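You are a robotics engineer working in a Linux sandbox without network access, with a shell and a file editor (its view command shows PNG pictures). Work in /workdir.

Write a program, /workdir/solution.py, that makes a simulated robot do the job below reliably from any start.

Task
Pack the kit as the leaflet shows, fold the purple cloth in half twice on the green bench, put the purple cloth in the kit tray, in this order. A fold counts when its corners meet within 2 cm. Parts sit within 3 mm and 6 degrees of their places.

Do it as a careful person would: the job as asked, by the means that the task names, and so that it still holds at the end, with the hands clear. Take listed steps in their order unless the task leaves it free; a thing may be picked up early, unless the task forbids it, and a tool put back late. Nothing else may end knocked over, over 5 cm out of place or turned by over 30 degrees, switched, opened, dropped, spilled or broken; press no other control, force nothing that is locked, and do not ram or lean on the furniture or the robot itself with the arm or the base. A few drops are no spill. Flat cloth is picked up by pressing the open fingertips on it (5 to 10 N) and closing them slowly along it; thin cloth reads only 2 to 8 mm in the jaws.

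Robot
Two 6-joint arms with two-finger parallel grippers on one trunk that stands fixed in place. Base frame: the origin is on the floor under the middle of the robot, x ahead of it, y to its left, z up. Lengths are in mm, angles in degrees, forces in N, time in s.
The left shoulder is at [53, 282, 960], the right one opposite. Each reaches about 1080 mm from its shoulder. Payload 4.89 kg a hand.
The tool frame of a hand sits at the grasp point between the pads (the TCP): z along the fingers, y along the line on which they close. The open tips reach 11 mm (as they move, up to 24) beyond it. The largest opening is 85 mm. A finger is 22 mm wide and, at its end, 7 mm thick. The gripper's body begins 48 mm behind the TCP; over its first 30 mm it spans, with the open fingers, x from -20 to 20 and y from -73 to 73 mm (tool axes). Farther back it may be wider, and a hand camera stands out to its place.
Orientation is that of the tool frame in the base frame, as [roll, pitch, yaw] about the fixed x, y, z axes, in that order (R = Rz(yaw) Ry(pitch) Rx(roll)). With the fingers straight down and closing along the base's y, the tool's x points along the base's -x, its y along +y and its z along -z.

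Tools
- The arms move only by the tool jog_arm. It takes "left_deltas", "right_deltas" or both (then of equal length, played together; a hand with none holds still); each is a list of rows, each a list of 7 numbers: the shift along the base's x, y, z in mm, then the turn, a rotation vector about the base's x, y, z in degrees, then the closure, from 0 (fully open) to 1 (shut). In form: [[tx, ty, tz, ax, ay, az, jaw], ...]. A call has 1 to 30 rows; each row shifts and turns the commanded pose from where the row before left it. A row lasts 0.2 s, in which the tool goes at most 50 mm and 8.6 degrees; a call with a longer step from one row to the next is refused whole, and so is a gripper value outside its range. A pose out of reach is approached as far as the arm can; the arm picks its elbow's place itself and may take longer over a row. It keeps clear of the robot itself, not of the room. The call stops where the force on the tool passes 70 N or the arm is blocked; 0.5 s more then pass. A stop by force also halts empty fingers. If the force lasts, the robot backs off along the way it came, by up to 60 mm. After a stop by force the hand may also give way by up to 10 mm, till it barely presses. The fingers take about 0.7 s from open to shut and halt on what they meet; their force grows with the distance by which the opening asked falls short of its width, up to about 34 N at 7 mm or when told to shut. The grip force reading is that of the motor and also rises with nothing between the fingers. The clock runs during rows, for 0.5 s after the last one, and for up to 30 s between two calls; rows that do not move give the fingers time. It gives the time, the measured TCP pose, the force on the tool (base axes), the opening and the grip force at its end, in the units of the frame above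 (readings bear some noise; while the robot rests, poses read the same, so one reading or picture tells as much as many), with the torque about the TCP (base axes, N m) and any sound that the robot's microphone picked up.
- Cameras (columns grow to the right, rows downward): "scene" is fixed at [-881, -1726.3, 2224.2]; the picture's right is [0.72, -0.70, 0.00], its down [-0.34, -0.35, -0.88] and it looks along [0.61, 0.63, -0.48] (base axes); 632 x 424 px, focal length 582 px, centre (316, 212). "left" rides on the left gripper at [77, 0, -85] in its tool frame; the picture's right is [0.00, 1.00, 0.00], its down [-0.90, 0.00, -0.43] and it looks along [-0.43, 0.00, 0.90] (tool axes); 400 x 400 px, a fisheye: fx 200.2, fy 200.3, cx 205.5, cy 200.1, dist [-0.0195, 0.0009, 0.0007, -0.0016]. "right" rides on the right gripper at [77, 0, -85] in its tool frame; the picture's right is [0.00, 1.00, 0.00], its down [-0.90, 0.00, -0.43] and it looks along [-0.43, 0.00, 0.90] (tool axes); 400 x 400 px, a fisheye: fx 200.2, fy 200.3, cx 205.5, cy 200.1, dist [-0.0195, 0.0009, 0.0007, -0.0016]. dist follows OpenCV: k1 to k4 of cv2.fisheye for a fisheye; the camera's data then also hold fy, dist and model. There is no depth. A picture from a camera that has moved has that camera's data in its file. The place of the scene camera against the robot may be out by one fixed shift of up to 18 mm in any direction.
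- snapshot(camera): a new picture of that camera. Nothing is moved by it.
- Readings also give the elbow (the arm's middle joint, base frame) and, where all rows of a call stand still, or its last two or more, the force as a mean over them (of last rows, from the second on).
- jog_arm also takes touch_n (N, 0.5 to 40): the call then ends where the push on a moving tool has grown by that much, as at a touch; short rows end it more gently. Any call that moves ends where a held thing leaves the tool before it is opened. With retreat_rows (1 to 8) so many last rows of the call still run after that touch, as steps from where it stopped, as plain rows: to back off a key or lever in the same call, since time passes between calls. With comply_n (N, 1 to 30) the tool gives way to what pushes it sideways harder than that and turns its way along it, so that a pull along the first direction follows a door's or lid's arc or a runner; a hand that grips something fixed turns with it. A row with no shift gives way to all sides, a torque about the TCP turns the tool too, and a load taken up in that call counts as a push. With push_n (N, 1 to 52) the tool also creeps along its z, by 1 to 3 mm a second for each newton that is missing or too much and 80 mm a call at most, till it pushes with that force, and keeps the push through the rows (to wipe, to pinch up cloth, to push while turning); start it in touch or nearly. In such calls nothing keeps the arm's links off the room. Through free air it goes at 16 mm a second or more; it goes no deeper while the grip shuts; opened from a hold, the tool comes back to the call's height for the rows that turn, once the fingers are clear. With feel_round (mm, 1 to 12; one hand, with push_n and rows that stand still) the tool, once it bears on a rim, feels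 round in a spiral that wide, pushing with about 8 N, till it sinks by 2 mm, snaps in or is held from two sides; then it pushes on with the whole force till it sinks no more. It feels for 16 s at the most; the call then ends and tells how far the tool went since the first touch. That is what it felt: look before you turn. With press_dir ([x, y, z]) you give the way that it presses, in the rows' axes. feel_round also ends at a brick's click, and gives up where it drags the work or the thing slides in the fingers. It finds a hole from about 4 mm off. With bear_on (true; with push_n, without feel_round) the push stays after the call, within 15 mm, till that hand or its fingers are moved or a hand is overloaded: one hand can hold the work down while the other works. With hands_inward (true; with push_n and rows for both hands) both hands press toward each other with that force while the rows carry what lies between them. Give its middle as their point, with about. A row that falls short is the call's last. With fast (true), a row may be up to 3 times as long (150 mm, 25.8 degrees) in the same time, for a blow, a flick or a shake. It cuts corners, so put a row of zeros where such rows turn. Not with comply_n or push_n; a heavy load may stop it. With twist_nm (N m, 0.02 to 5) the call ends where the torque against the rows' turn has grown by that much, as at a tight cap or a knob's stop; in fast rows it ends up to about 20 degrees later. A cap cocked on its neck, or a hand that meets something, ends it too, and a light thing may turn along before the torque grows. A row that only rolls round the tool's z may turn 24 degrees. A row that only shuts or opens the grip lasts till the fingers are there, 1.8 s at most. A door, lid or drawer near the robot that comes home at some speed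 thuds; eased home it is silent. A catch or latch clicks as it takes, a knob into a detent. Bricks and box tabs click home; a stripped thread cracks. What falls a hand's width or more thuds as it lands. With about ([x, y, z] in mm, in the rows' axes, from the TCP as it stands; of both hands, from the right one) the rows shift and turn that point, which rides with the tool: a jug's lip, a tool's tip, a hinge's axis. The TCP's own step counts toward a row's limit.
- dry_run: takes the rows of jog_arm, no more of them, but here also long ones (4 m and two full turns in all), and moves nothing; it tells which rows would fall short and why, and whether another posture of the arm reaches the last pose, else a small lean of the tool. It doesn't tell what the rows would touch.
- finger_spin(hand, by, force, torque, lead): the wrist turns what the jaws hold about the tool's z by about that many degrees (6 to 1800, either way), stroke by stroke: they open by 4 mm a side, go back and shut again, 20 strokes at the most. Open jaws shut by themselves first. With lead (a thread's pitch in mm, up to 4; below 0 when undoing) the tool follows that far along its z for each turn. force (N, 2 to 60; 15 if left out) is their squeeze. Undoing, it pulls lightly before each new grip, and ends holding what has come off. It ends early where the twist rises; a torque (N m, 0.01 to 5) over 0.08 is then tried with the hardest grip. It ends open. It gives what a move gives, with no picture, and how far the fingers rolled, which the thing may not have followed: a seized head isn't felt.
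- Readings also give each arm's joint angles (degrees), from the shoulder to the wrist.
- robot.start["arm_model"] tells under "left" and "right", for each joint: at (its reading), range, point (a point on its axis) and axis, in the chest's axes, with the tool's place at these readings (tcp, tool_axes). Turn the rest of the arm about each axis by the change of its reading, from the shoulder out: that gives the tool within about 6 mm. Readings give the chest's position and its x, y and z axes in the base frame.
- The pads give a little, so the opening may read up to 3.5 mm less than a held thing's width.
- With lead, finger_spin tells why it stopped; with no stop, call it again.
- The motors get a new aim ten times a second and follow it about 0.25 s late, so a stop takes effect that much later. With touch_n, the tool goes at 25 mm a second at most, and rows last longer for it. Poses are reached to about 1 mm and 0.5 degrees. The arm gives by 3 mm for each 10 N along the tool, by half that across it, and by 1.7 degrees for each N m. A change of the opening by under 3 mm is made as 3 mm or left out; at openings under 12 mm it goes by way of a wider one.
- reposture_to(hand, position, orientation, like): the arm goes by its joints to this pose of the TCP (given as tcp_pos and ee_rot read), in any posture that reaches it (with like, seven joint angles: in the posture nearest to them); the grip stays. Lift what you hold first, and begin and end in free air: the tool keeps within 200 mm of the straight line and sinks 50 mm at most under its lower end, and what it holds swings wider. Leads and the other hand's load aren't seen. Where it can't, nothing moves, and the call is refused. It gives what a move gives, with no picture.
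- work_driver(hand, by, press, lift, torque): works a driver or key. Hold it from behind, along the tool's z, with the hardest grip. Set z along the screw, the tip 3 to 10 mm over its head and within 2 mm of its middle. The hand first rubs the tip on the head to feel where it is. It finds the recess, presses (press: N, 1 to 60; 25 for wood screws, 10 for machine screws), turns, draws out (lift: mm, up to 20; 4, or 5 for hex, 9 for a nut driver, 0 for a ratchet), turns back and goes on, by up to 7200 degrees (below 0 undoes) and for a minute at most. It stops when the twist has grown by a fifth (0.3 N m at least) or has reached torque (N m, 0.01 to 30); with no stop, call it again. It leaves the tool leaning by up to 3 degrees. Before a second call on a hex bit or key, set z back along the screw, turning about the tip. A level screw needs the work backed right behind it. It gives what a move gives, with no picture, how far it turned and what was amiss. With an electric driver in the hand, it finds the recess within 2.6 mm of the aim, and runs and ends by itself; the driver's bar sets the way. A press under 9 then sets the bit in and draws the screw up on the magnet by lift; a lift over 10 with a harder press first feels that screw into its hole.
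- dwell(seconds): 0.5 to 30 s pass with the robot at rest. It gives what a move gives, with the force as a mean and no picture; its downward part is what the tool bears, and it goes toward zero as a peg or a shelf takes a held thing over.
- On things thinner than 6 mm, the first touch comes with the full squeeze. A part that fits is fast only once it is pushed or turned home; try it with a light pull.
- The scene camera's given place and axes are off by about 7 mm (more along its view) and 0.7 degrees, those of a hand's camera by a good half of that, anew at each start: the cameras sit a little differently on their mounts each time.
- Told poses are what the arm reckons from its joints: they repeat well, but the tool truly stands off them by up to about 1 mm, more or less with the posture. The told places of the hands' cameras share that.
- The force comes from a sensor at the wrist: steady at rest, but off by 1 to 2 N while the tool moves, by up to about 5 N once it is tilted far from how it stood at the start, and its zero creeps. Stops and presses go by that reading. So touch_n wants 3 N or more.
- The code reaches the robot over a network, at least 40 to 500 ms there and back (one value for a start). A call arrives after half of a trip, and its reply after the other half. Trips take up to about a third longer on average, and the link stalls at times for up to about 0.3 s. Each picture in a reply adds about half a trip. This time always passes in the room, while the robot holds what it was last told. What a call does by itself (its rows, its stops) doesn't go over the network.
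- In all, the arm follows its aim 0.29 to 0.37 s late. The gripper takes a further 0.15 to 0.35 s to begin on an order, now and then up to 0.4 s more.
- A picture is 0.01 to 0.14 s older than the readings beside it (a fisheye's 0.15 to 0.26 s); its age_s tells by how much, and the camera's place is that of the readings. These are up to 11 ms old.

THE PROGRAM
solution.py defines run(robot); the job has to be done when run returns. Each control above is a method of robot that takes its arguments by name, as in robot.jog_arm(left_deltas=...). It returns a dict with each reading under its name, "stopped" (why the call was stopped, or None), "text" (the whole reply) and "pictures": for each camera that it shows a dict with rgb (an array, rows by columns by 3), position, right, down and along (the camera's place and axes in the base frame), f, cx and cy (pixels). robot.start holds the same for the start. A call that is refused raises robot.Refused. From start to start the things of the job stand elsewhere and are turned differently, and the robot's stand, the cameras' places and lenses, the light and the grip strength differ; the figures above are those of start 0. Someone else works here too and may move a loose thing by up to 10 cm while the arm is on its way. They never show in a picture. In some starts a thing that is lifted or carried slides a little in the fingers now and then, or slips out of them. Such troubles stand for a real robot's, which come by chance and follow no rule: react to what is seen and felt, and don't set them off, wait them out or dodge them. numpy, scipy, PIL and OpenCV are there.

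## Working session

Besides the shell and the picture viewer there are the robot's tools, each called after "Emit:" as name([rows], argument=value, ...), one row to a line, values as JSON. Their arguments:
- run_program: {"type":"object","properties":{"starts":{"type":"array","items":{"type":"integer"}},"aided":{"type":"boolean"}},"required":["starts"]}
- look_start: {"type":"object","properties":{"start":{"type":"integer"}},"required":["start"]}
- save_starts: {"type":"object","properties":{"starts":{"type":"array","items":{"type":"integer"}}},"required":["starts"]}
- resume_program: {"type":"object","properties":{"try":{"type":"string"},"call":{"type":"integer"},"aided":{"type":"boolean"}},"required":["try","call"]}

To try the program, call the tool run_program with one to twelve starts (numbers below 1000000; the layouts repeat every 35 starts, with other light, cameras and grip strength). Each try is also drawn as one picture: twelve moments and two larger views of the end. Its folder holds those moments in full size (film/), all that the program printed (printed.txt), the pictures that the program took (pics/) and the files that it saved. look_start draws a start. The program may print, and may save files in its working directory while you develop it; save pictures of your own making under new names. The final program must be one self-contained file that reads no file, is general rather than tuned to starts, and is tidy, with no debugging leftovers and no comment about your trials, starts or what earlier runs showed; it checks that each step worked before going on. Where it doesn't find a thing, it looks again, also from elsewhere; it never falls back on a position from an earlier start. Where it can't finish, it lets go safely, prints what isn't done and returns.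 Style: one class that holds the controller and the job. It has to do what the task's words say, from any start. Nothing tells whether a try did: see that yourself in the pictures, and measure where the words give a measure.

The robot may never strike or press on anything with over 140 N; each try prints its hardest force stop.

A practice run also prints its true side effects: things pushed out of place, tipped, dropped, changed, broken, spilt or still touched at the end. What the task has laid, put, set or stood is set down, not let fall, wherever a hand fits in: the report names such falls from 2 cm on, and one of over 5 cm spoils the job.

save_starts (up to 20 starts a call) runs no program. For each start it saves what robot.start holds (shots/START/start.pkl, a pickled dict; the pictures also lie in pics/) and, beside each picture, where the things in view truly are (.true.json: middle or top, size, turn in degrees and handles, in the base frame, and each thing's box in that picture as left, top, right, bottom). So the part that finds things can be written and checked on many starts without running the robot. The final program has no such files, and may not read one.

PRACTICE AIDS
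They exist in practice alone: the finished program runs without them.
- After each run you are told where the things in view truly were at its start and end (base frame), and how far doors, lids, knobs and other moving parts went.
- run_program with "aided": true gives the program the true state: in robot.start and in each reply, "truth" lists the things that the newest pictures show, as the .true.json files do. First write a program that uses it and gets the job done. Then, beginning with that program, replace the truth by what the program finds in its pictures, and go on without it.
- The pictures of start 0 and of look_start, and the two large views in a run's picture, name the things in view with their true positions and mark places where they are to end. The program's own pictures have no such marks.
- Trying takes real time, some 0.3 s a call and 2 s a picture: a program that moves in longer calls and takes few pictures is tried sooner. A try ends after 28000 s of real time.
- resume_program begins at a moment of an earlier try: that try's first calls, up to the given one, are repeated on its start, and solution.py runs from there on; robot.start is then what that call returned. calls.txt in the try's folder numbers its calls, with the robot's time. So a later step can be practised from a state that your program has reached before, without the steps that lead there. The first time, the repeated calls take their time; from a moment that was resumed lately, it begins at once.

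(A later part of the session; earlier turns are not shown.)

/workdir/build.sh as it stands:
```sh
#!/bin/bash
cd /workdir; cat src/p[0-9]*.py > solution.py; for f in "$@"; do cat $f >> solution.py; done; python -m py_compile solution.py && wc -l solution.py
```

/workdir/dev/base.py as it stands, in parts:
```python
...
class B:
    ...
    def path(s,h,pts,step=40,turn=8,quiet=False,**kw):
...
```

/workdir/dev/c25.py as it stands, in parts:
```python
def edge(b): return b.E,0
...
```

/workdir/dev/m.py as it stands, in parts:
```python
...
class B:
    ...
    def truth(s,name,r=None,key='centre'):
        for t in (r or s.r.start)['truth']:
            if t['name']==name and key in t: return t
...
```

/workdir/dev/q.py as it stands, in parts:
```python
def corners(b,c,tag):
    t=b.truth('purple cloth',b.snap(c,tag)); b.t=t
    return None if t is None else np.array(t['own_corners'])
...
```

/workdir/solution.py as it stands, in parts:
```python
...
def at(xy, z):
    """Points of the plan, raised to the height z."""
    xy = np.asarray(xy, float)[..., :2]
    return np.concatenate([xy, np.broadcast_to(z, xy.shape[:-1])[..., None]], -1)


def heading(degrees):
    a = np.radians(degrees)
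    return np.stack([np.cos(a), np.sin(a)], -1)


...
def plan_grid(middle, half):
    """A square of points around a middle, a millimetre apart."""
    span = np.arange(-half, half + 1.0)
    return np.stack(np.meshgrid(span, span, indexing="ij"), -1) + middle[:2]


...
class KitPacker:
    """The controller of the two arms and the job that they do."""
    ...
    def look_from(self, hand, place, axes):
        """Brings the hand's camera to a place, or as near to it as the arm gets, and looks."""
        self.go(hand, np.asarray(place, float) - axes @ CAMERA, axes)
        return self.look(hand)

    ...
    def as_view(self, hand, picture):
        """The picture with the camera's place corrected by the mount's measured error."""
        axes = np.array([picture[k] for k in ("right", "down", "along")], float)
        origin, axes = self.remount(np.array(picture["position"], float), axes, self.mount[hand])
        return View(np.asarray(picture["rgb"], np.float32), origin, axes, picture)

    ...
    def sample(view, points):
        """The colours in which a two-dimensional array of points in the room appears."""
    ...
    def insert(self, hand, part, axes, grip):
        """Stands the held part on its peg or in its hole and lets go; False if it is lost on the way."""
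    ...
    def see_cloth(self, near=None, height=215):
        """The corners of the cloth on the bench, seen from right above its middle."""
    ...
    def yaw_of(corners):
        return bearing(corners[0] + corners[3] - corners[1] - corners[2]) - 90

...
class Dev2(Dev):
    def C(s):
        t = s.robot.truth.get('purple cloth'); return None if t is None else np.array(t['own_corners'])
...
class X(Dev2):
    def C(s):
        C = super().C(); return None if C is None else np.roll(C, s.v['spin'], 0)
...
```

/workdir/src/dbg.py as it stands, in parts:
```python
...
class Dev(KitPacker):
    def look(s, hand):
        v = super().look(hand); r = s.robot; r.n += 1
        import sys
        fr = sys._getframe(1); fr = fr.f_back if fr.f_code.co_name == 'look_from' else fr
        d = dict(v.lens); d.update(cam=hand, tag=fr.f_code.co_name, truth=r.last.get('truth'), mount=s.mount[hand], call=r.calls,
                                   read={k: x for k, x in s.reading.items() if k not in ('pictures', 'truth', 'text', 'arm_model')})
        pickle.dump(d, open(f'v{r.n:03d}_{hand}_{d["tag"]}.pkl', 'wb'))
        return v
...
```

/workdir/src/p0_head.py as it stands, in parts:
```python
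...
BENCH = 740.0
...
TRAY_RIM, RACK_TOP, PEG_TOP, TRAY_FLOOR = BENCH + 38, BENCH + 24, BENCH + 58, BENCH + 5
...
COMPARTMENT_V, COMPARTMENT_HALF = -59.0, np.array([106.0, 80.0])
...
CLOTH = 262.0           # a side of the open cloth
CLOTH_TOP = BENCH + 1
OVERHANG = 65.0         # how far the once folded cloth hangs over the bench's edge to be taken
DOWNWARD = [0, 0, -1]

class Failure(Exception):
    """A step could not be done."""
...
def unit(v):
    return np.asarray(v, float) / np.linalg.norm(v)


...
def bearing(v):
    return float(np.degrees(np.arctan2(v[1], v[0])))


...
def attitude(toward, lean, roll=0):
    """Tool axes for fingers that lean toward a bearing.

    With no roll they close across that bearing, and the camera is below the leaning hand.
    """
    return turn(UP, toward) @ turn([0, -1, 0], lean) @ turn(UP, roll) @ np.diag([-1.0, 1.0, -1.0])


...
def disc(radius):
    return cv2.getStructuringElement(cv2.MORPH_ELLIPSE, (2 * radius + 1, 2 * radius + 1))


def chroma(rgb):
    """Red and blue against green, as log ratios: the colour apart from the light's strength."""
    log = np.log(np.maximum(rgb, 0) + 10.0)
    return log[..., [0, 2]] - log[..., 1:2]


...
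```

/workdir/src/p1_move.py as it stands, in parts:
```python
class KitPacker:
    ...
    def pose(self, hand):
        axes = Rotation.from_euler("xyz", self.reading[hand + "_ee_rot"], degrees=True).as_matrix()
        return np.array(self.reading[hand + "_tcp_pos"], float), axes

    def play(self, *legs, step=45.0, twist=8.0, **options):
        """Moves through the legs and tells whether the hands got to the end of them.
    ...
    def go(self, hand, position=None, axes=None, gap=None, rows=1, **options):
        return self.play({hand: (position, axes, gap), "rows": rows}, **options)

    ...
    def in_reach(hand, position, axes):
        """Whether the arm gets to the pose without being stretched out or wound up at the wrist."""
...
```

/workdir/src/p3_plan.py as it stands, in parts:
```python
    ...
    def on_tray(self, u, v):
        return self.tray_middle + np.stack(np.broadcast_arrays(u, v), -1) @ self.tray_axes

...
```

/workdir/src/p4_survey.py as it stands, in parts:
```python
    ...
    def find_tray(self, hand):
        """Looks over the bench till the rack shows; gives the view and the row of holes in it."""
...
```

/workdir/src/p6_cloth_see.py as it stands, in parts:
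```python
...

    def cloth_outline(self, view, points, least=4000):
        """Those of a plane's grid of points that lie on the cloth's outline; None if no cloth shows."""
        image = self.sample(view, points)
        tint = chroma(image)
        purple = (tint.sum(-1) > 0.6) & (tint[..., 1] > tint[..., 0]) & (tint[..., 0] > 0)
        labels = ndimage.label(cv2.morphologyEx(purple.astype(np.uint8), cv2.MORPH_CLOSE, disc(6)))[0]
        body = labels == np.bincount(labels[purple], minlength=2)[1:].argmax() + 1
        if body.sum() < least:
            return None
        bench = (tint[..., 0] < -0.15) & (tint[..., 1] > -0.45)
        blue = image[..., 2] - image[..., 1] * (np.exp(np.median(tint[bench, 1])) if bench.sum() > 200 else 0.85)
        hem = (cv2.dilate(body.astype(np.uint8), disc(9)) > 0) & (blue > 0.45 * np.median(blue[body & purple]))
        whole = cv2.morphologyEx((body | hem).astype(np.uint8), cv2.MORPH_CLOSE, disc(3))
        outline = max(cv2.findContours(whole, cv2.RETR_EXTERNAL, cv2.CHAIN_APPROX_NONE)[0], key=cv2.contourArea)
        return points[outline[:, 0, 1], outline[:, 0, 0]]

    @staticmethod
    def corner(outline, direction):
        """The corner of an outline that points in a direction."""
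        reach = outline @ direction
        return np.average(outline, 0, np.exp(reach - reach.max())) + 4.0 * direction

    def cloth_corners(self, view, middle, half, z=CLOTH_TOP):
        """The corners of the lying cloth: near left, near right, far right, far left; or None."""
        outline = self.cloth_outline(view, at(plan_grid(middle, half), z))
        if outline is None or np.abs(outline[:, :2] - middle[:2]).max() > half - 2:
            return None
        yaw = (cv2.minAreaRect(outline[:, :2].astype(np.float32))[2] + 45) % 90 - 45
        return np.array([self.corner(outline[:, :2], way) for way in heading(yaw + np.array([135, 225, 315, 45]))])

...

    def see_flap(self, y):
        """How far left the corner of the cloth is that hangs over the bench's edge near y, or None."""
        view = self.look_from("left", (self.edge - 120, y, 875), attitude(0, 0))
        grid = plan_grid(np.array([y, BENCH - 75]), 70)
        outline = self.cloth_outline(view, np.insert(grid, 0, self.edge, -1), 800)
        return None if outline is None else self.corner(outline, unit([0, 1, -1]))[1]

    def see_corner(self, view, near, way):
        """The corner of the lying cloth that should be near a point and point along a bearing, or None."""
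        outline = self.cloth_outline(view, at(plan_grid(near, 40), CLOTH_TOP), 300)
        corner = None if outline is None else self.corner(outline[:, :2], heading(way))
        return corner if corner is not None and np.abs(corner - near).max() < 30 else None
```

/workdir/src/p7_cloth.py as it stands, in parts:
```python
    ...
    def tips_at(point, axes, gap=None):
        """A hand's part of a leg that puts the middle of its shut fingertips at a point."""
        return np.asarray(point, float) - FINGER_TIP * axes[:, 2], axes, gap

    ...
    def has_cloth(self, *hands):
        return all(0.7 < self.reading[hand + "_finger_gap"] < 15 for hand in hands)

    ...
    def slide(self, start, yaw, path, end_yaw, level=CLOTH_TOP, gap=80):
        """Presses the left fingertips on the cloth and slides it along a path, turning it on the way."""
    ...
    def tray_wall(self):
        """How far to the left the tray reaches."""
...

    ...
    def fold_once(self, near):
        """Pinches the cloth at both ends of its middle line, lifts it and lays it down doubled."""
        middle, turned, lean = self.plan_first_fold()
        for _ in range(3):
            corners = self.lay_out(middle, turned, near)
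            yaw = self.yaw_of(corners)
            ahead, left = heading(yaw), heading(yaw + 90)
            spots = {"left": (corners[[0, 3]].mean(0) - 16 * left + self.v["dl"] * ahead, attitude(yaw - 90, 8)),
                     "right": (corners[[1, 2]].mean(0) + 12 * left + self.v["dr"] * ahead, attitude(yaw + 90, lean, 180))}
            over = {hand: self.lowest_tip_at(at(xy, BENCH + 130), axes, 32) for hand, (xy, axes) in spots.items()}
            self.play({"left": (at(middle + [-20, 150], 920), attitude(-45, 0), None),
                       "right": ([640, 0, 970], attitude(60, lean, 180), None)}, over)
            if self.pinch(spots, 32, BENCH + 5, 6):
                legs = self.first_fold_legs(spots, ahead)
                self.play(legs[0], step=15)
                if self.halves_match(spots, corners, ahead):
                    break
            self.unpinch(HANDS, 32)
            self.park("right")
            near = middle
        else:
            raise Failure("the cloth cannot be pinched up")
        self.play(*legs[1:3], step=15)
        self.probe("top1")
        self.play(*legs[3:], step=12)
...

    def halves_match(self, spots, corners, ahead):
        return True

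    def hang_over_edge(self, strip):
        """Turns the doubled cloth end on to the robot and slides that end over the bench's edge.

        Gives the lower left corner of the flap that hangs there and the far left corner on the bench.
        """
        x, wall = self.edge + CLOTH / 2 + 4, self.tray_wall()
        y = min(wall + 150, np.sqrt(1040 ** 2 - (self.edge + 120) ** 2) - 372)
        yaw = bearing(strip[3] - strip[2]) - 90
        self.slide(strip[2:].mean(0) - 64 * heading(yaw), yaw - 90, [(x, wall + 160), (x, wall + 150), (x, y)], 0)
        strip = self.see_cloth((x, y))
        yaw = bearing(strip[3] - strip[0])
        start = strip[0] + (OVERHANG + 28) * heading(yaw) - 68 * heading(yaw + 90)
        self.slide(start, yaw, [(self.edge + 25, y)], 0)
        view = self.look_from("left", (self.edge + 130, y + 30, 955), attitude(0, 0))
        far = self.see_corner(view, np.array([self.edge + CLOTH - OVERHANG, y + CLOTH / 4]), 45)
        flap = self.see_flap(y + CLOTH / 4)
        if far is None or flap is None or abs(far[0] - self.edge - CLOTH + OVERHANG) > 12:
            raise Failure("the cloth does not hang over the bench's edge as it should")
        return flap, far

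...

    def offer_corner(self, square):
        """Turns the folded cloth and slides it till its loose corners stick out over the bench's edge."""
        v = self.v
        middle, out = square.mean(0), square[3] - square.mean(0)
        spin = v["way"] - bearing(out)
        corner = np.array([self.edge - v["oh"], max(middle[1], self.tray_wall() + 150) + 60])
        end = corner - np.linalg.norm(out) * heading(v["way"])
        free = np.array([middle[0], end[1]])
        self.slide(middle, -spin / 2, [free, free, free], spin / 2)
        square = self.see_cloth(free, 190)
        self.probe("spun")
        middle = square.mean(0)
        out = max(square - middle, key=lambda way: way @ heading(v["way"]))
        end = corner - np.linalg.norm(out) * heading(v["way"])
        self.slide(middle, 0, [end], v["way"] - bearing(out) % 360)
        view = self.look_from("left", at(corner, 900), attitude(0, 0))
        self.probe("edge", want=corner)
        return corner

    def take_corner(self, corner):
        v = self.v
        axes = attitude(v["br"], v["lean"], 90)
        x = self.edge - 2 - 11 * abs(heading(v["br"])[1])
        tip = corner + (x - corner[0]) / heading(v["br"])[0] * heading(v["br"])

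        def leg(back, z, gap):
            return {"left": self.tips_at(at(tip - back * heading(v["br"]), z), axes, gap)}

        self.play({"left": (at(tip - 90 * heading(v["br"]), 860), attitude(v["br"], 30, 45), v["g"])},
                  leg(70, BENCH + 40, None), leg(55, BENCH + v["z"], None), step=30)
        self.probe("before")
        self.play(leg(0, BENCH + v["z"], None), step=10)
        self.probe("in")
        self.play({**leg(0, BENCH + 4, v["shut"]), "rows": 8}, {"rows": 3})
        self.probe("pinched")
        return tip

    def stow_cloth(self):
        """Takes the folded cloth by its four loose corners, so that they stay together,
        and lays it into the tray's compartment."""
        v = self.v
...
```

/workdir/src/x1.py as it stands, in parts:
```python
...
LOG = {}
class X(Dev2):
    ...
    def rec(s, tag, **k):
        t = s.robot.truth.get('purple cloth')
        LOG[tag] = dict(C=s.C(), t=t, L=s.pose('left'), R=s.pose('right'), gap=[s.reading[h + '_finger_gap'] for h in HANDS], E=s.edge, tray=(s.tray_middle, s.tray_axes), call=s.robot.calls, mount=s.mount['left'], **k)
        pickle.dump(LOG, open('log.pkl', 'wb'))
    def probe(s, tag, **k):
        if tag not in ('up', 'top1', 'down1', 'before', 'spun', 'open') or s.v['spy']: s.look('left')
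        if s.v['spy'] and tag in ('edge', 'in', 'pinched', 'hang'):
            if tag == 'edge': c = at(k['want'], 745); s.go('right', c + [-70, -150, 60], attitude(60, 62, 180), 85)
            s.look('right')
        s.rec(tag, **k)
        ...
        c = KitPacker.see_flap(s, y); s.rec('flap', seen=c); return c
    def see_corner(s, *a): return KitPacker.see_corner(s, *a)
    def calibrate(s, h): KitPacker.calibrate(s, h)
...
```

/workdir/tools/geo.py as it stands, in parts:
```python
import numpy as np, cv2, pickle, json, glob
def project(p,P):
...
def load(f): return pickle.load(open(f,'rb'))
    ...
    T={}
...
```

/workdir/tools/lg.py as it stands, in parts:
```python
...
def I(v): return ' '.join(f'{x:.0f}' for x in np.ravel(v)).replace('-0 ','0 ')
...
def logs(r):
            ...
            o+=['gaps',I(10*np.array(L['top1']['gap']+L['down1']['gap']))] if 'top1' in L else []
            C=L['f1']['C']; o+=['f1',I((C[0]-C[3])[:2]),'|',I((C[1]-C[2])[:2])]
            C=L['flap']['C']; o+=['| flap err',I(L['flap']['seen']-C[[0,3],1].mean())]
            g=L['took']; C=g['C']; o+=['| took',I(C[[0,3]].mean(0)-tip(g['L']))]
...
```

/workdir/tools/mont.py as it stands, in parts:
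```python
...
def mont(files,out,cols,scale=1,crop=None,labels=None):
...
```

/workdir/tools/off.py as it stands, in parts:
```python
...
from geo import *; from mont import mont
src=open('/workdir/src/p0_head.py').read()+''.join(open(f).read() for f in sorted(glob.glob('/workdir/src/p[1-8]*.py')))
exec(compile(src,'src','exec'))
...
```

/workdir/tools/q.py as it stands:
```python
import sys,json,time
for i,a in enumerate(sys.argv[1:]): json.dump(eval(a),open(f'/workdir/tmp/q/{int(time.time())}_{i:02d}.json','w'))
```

View /workdir/tmp/a.png

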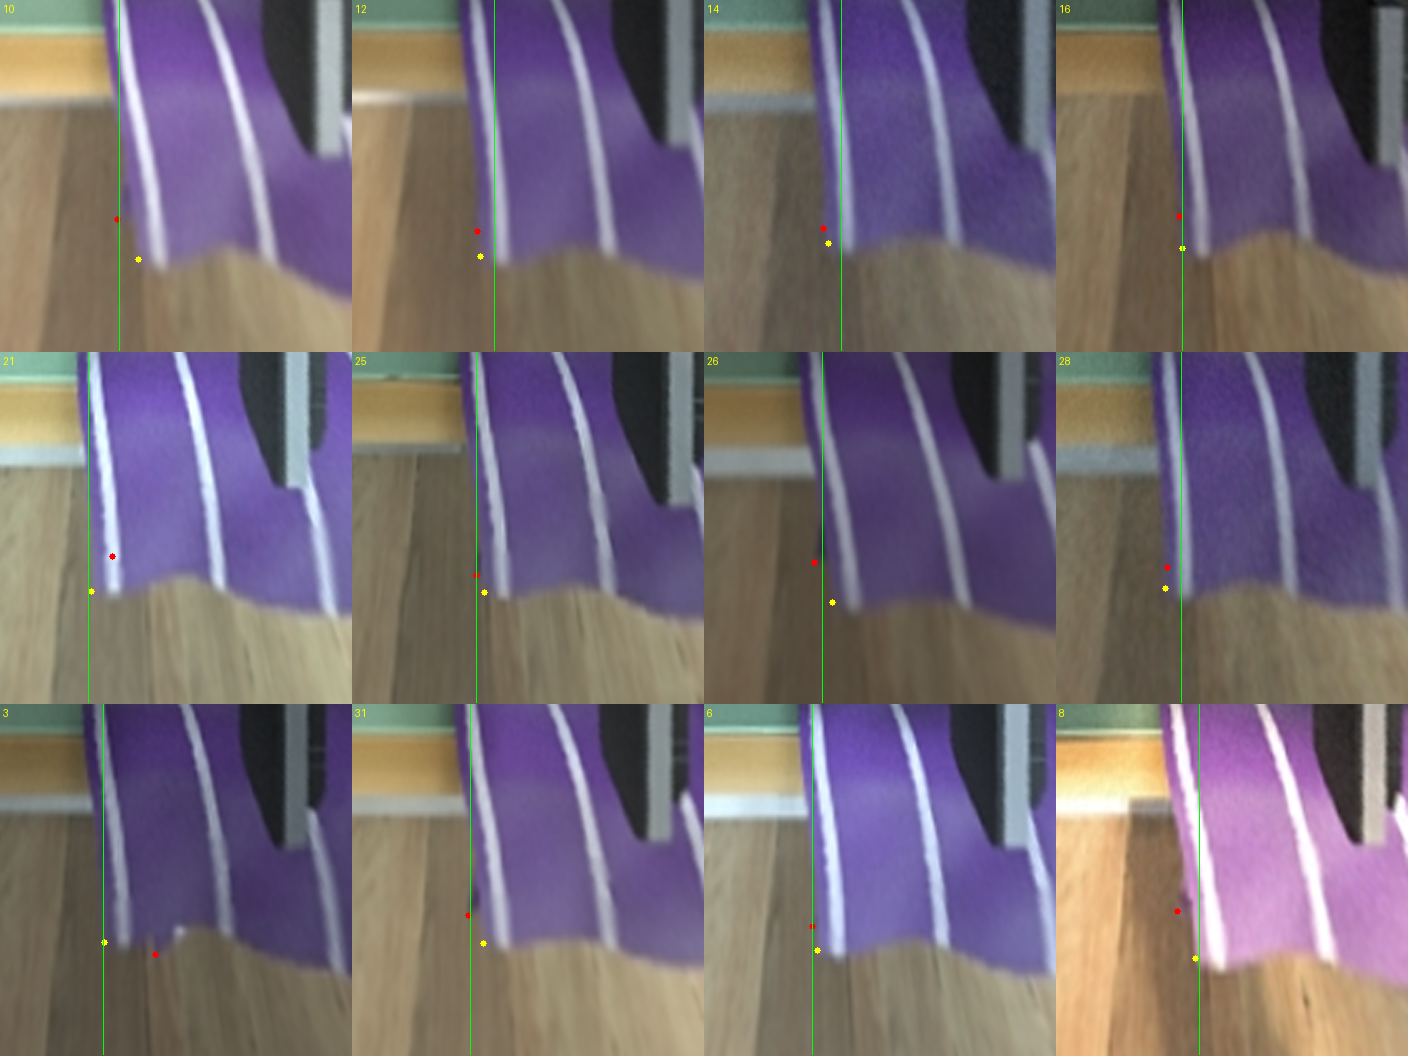

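```bash
cd /workdir; cat > tmp/t5.py <<'E'
import sys,glob,pickle; sys.path[:0]=['/workdir/tools','/workdir']
from geo import *; from mont import mont
from lg import *
import solution as S
from scipy import ndimage
ims=[];labs=[]
for r in ('054','056'):
  for n,L in logs(r):
    if 'flat' not in L: continue
    fs=[f for f in sorted(glob.glob(f'/workdir/runs/{n[:4]}start{n[4:]}/v*see_cloth.pkl'))]
    p=[q for q in (pickle.load(open(f,'rb')) for f in fs) if q['call']==L['flat']['call']][0]
    k=S.KitPacker.__new__(S.KitPacker); k.mount={'left':p['mount']}; v=k.as_view('left',p); c=L['flat']['seen']; C=L['flat']['C'][:,:2]
    yaw=k.yaw_of(c); ah,le=S.heading(yaw),S.heading(yaw+90); o=[n]
    for a,b,ins in ((0,3,-16),(1,2,12)):
        m=c[[a,b]].mean(0)+ins*le; t=np.arange(-150,150.1,.5)
        g=k.sample(v,S.at(m+t[:,None,None]*ah+np.arange(-3,4)[:,None]*le,741))[...,1].mean(1)
        g=ndimage.gaussian_filter1d(g,2); pk=[t[i] for i in range(1,len(t)-1) if g[i]==g[max(0,i-30):i+30].max() and g[i]>np.median(g)*1.4 and abs(t[i])<131]
        o+=['|',I(pk),'true mid',I((C[[a,b]].mean(0)-m)@ah)]
    if 'f1' in L: D=L['f1']['C']; o+=['f1',I((D[0]-D[3])[:2]),I((D[1]-D[2])[:2])]
    print(*o)
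    if len(ims)<3: im=k.sample(v,S.at(S.plan_grid(c.mean(0),160),741)); ims.append(np.clip(im,0,255).astype(np.uint8)[::-1,::-1].copy()); labs.append(n)
mont(ims,'/workdir/tmp/a.png',3,1.5,labels=labs)
E
python tmp/t5.py
```

```text
054_10 | -112 -74 -35 5 43 82 true mid 1 | -76 -36 4 44 84 123 true mid 0
054_14 | -114 -74 -35 4 43 83 true mid 1 | -76 -36 4 44 84 123 true mid 1 f1 2 -4 5 -8
054_16 | -113 -75 -36 2 41 80 true mid 1 | -78 -38 3 42 82 122 true mid -0 f1 3 -14 2 -8
054_21 | -114 -74 -36 4 43 82 true mid 1 | -116 -78 -37 4 43 82 122 true mid -2 f1 5 -7 2 -11
054_22 | -76 -37 2 40 80 120 true mid -1 | -77 -38 2 42 81 120 true mid -3 f1 4 -6 3 -10
054_25 | -114 -75 -36 4 42 82 122 true mid 0 | -77 -38 3 42 82 121 true mid -2 f1 2 -5 4 -7
054_26 | -113 -74 -35 4 43 83 true mid 1 | -76 -36 4 44 84 123 true mid 1 f1 4 -6 6 -9
054_28 | -113 -74 -35 4 43 82 true mid 2 | -76 -36 4 44 84 122 true mid 1 f1 1 -5 2 -8
054_3 | -114 -75 -36 4 43 82 true mid 1 | -116 -77 -37 4 42 82 122 true mid -1 f1 2 -6 3 -7
054_30 | -112 -74 -34 5 43 82 122 true mid -1 | -76 -36 4 44 83 122 true mid -1 f1 5 -5 3 -9
054_8 | -114 -76 -36 3 42 81 122 true mid 0 | -77 -37 4 43 82 122 true mid 1 f1 3 -6 2 -9
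056_10 | -113 -74 -35 4 42 82 true mid 1 | -76 -36 4 44 84 123 true mid 1 f1 4 -7 4 -11
056_12 | -75 -36 4 42 82 122 true mid -0 | -76 -35 5 44 84 124 true mid 1 f1 1 -7 0 -10
056_14 | -114 -74 -35 4 42 82 true mid 1 | -76 -36 4 44 84 122 true mid 1 f1 1 -4 3 -8
056_16 | -112 -75 -36 2 41 80 120 true mid 1 | -78 -38 2 42 82 121 true mid -0 f1 1 -11 -1 -14
056_21 | -113 -74 -35 4 43 83 true mid 2 | -76 -36 4 44 84 123 true mid -0 f1 -5 -12 0 -4
056_25 | -115 -76 -36 3 42 81 121 true mid -1 | -78 -38 3 42 82 122 true mid -2 f1 2 -6 4 -8
056_26 | -113 -74 -34 5 44 83 true mid 1 | -130 -76 -36 4 44 83 122 true mid 0 f1 3 -5 4 -10
056_28 | -114 -75 -36 4 43 82 true mid 2 | -76 -36 4 44 83 122 true mid 0 f1 1 -5 3 -8
056_3 | -114 -75 -35 4 44 82 true mid 1 | -116 -77 -37 3 43 82 122 true mid -1 f1 -24 3 1 2
056_31 | -114 -74 -35 5 44 83 true mid -0 | -76 -36 4 44 84 123 true mid -1 f1 7 -8 3 -9
056_6 | -114 -74 -36 4 42 82 122 true mid 1 | -130 -77 -37 3 42 81 120 true mid -1 f1 3 -6 5 -10
056_8 | -114 -76 -36 2 41 81 121 true mid -0 | -76 -56 -36 4 43 82 122 true mid -0 f1 4 -6 5 -9
```

View /workdir/tmp/a.png

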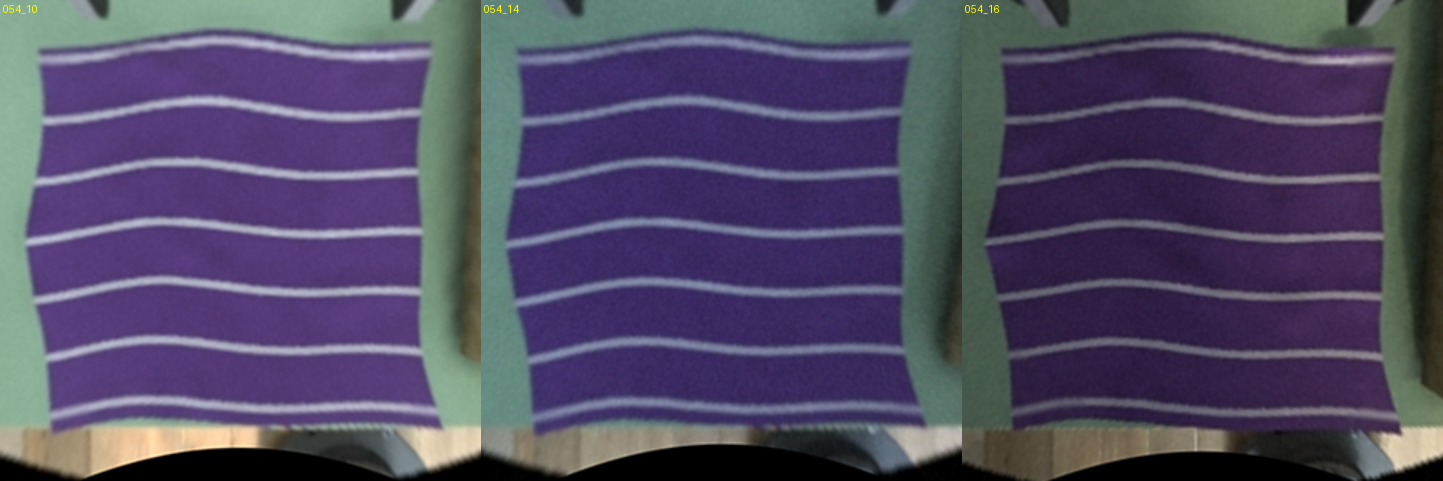

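```bash
cd /workdir; python - <<'E'
s=open('src/p6_cloth_see.py').read()
a=s.index('    def see_flap('); b=s.index('    def see_corner(')
s=s[:a]+'''    def see_flap(self, y):
        """How far left the corner of the cloth is that hangs over the bench's edge near y, or None.

        The end of the outermost stripe stands out better against the floor than the hem does.
        """
        view = self.look_from("left", (self.edge - 120, y, 875), attitude(0, 0))
        points = np.insert(plan_grid(np.array([y, BENCH - 85]), 50), 0, self.edge - 3, -1)
        image = self.sample(view, points)
        beside = cv2.dilate(self.purple(image).astype(np.uint8), disc(7)) > 0
        ridges = ndimage.white_tophat(image[..., 1] + image[..., 2], (11, 1)) * beside
        stripes = ndimage.binary_opening(ridges > 0.4 * ridges.max(), np.ones((1, 6)))
        return self.corner(points[stripes], unit([0, 1, -1]))[1] + HEM if stripes.sum() > 40 else None

'''+s[b:]
s=s.replace('''    def cloth_outline(self, view, points, least=4000):''','''    @staticmethod
    def purple(image):
        tint = chroma(image)
        return (tint.sum(-1) > 0.6) & (tint[..., 1] > tint[..., 0]) & (tint[..., 0] > 0)

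    def cloth_outline(self, view, points, least=4000):''')
s=s.replace('''        tint = chroma(image)
        purple = (tint.sum(-1) > 0.6) & (tint[..., 1] > tint[..., 0]) & (tint[..., 0] > 0)
''','''        tint, purple = chroma(image), self.purple(image)
''')
open('src/p6_cloth_see.py','w').write(s)
s=open('src/p0_head.py').read()
s=s.replace("CLOTH_TOP = BENCH + 1\n","CLOTH_TOP = BENCH + 1\nHEM = 5.0               # the cloth beyond its outermost stripe\n")
open('src/p0_head.py','w').write(s)
E
./build.sh; cat > tmp/t6.py <<'E'
import sys,glob,pickle; sys.path[:0]=['/workdir/tools','/workdir']
from geo import *; from mont import mont
from lg import *
import solution as S
for r in sys.argv[1:]:
  for n,L in logs(r):
    if 'flap' not in L: continue
    f=glob.glob(f'/workdir/runs/{n[:4]}start{n[4:]}/v*see_flap.pkl')[0]; p=pickle.load(open(f,'rb'))
    k=S.KitPacker.__new__(S.KitPacker); k.mount={'left':p['mount']}; v=k.as_view('left',p); k.edge=L['flap']['E']; C=L['flap']['C']
    k.look_from=lambda *a:v; y=k.see_flap(v.origin[1]); print(n,y and round(y-C[3,1],1),end=' | ')
E
python tmp/t6.py 054 056
```

```text
1282 solution.py
054_14 0.0 | 054_16 -0.6 | 054_21 0.8 | 054_22 0.7 | 054_25 2.5 | 054_26 -1.5 | 054_28 0.3 | 054_3 1.4 | 054_30 -0.1 | 054_8 0.0 | 056_10 2.2 | 056_12 -1.7 | 056_14 -0.5 | 056_16 0.3 | 056_21 0.5 | 056_25 2.1 | 056_26 1.5 | 056_28 -1.8 | 056_3 0.2 | 056_31 1.7 | 056_6 -0.0 | 056_8 1.6 | 
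```

```bash
cd /workdir; python - <<'E'
s=open('src/p7_cloth.py').read()
s=s.replace('''corners[[0, 3]].mean(0) - 16 * left + self.v["dl"] * ahead''','''corners[[0, 3]].mean(0) - self.v["il"] * left + self.v["dl"] * ahead''')
s=s.replace('''corners[[1, 2]].mean(0) + 12 * left + self.v["dr"] * ahead''','''corners[[1, 2]].mean(0) + self.v["ir"] * left + self.v["dr"] * ahead''')
s=s.replace("self.halves_match(spots, corners, ahead):\n                    break","self.halves_match(spots, corners):\n                    break")
a=s.index('    def halves_match('); b=s.index('    def hang_over_edge(')
s=s[:a]+'''    def halves_match(self, spots, corners):
        """Whether each hand has drawn in the corners on both sides of its pinch by about as much."""
        yaw = self.yaw_of(corners)
        ahead = heading(yaw)
        for hand, pair in (("left", (0, 3)), ("right", (1, 2))):
            view = self.look(hand)
            ends = [self.see_corner(view, corners[k] + drawn * ahead, yaw + 135 + 90 * k)
                    for k, drawn in zip(pair, (15, -15))]
            uneven = 0 if any(end is None for end in ends) else (np.mean(ends, 0) - spots[hand][0]) @ ahead
            self.probe("half" + hand, uneven=uneven, ends=ends, spot=spots[hand][0])
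            if abs(uneven) > 9:
                return False
        return True

'''+s[b:]
a=s.index('    def offer_corner(')
s=s[:a]+'''    def offer_corner(self, square):
        """Turns the folded cloth and slides it till its loose corners stick out over the bench's edge.

        Gives the place of those corners.
        """
        wanted = np.array([self.edge - CORNER_OUT, max(square[:, 1].mean(), self.tray_wall() + 150) + 60])
        way = bearing(self.loose_way)
        for _ in range(5):
            middle = square.mean(0)
            out = max(square - middle, key=lambda out: out @ heading(way))
            spin = (CORNER_WAY - bearing(out) + 180) % 360 - 180
            if abs(spin) < 10 and abs((middle + out - wanted)[0]) < 5:
                return middle + out
            end = wanted - np.linalg.norm(out) * heading(CORNER_WAY)
            if abs(spin) > 25:      # turn it first, while the bench bears all of it
                end[0] = self.edge + 130
            self.slide(middle, -spin / 2, [end] * (3 if abs(spin) > 25 else 1), spin / 2)
            square, way = self.see_cloth(end, 190), CORNER_WAY
            self.probe("edge", want=wanted, seen=square)
        raise Failure("the folded cloth does not slide to the bench's edge")

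    def take_corner(self, corner):
        """Closes the level left hand on the corners that stick out, one finger below and one above."""
        axes, ahead = attitude(-50, 78, 90), heading(-50)
        tip = corner + (self.edge - 10.5 - corner[0]) / ahead[0] * ahead

        def leg(back, up, gap=None):
            return {"left": self.tips_at(at(tip - back * ahead, BENCH + up), axes, gap)}

        self.play({"left": (at(tip - 90 * ahead, 860), attitude(-50, 30, 45), 44)}, leg(70, 40), leg(55, -6), step=30)
        self.play(leg(0, -6), step=10)
        self.play({**leg(0, 4, 0), "rows": 8}, {"rows": 3})
        self.probe("pinched")
        if not self.has_cloth("left"):
            self.play({**leg(0, -6, 44), "rows": 5}, leg(55, -6), leg(70, 40), step=15)
            self.go("left", at(tip, 900), attitude(-30, 10, 20))
            return False
        self.play(*({"left": self.tips_at(at(tip + forward * heading(CORNER_WAY - 180), BENCH + up),
                                          attitude(-50, lean, 90))}
                    for forward, up, lean in ((5, 35, 60), (50, 110, 25), (85, 175, 10), (85, 240, 10))), step=14)
        return True

    def lay_in_tray(self):
        """Lets the hanging cloth down into the compartment, far corner first, and draws it out flat."""
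        yaw = bearing(self.tray_axes[0]) % 180 - 90
        diagonal, toward = heading(yaw - 45), yaw - 45 - 50 - (CORNER_WAY - 180)
        end = self.on_tray(0, COMPARTMENT_V) + 4 * heading(yaw) - 18 * heading(yaw + 90) - 70 * diagonal

        def leg(xy, up):
            poses = [self.tips_at(at(xy, TRAY_FLOOR + up), attitude(toward, lean, 90)) for lean in range(self.v["L"], 50, 3)]
            return {"left": next((pose for pose in poses if self.in_reach("left", *pose[:2])), poses[-1])}

        self.play({**leg(end + 70 * diagonal, 235), "right": ([600, -250, 950], None, None)}, step=25)
        if not self.has_cloth("left"):
            raise Failure("the cloth has slipped from the fingers")
        for forward, up in ((145, 170), (112, 148), (62, 113), (26, 74), (2, 35), (0, 10)):
            self.play(leg(end + forward * diagonal, up), step=10)
        self.probe("down")
        self.go("left", gap=self.v["rel"], rows=5)
        self.play(*(leg(end - back * heading(toward), up) for back, up in self.v["wd"]), step=6)

    def stow_cloth(self):
        """Takes the folded cloth by its four loose corners, so that they stay together,
        and lays it into the tray's compartment."""
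        self.find_tray("left")
        square, self.loose_way = self.square, heading(45)
        for _ in range(3):
            if self.take_corner(self.offer_corner(square)):
                break
            square, self.loose_way = self.see_cloth(square.mean(0), 190), heading(CORNER_WAY)
        else:
            raise Failure("the folded cloth cannot be taken")
        self.lay_in_tray()
        middle = self.on_tray(0, COMPARTMENT_V)
        view = self.look_from("left", at(middle, 950), attitude(-20, 12))
        lying = self.cloth_corners(view, middle, 170, TRAY_FLOOR + 5)
        if lying is None or (np.abs((lying - middle) @ self.tray_axes.T) > COMPARTMENT_HALF + 10).any():
            raise Failure("the cloth does not lie in the compartment")
'''
s=s.replace('''        for forward, up in ((145, 170), (112, 148), (62, 113), (26, 74), (2, 35), (0, 10)):
            self.play(leg(end + forward * diagonal, up), step=10)
''','''        self.play(leg(end + 145 * diagonal, 170), step=14)
        self.play(*(leg(end + forward * diagonal, up)
                    for forward, up in ((112, 148), (62, 113), (26, 74), (2, 35), (0, 10))), step=10)
''')
s=s.replace("def offer_corner(self, square):","def offer_corner(self, square, way):").replace("        way = bearing(self.loose_way)\n","")
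s=s.replace("Gives the place of those corners.","They now point along the bearing way; it gives their place at the end.")
s=s.replace("square, self.loose_way = self.square, heading(45)","square, way = self.square, 45").replace("self.offer_corner(square)","self.offer_corner(square, way)").replace("square, self.loose_way = self.see_cloth(square.mean(0), 190), heading(CORNER_WAY)","square, way = self.see_cloth(square.mean(0), 190), CORNER_WAY")
open('src/p7_cloth.py','w').write(s)
s=open('src/p0_head.py').read()
s=s.replace("DOWNWARD =","CORNER_OUT = 28.0       # how far the twice folded cloth's loose corners stick out there, and which way\nCORNER_WAY = 150.0\nDOWNWARD =")
open('src/p0_head.py','w').write(s)
s=open('src/x1.py').read()
import re
s=re.sub(r"DEF = .*\n","DEF = dict(dl=3, dr=2, il=10, ir=14, spin=1, bx=20, by=32, pats=[], L=15, rel=16, wd=[(24, 22), (30, 70)], spy=0)\n",s)
s=s.replace("'spun', 'open')","'edge', 'open', 'halfleft', 'halfright')")
s=s.replace("    def see_corner(s, *a)","    def halves_match(s, *a): return KitPacker.halves_match(s, *a)\n    def see_corner(s, *a)")
s=s.replace("        t = s.robot.truth.get('purple cloth')\n        LOG[tag]","        t = s.robot.truth.get('purple cloth')\n        if tag in LOG: LOG[tag + '_' + str(LOG[tag]['call'])] = LOG.pop(tag)\n        LOG[tag]")
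open('src/x1.py','w').write(s)
s=open('tools/lg.py').read()
s=s.replace("            C=L['f1']['C']; o+=","            o+=['half',I([L[k]['uneven'] for k in L if k.startswith('half')])]\n            C=L['f1']['C']; o+=")
s=s.replace("I(L['flap']['seen']-C[[0,3],1].mean())","I(L['flap']['seen']-C[3,1])")
open('tools/lg.py','w').write(s)
E
./build.sh src/dbg.py src/x1.py; python tools/q.py "dict()" "dict()" "dict()" "dict()" "dict()" "dict()" "dict()" "dict()" "dict(rel=12)" "dict(rel=12)" "dict(wd=[(16,30),(20,70)])" "dict(wd=[(16,30),(20,70)])"
```

```text
1457 solution.py
```

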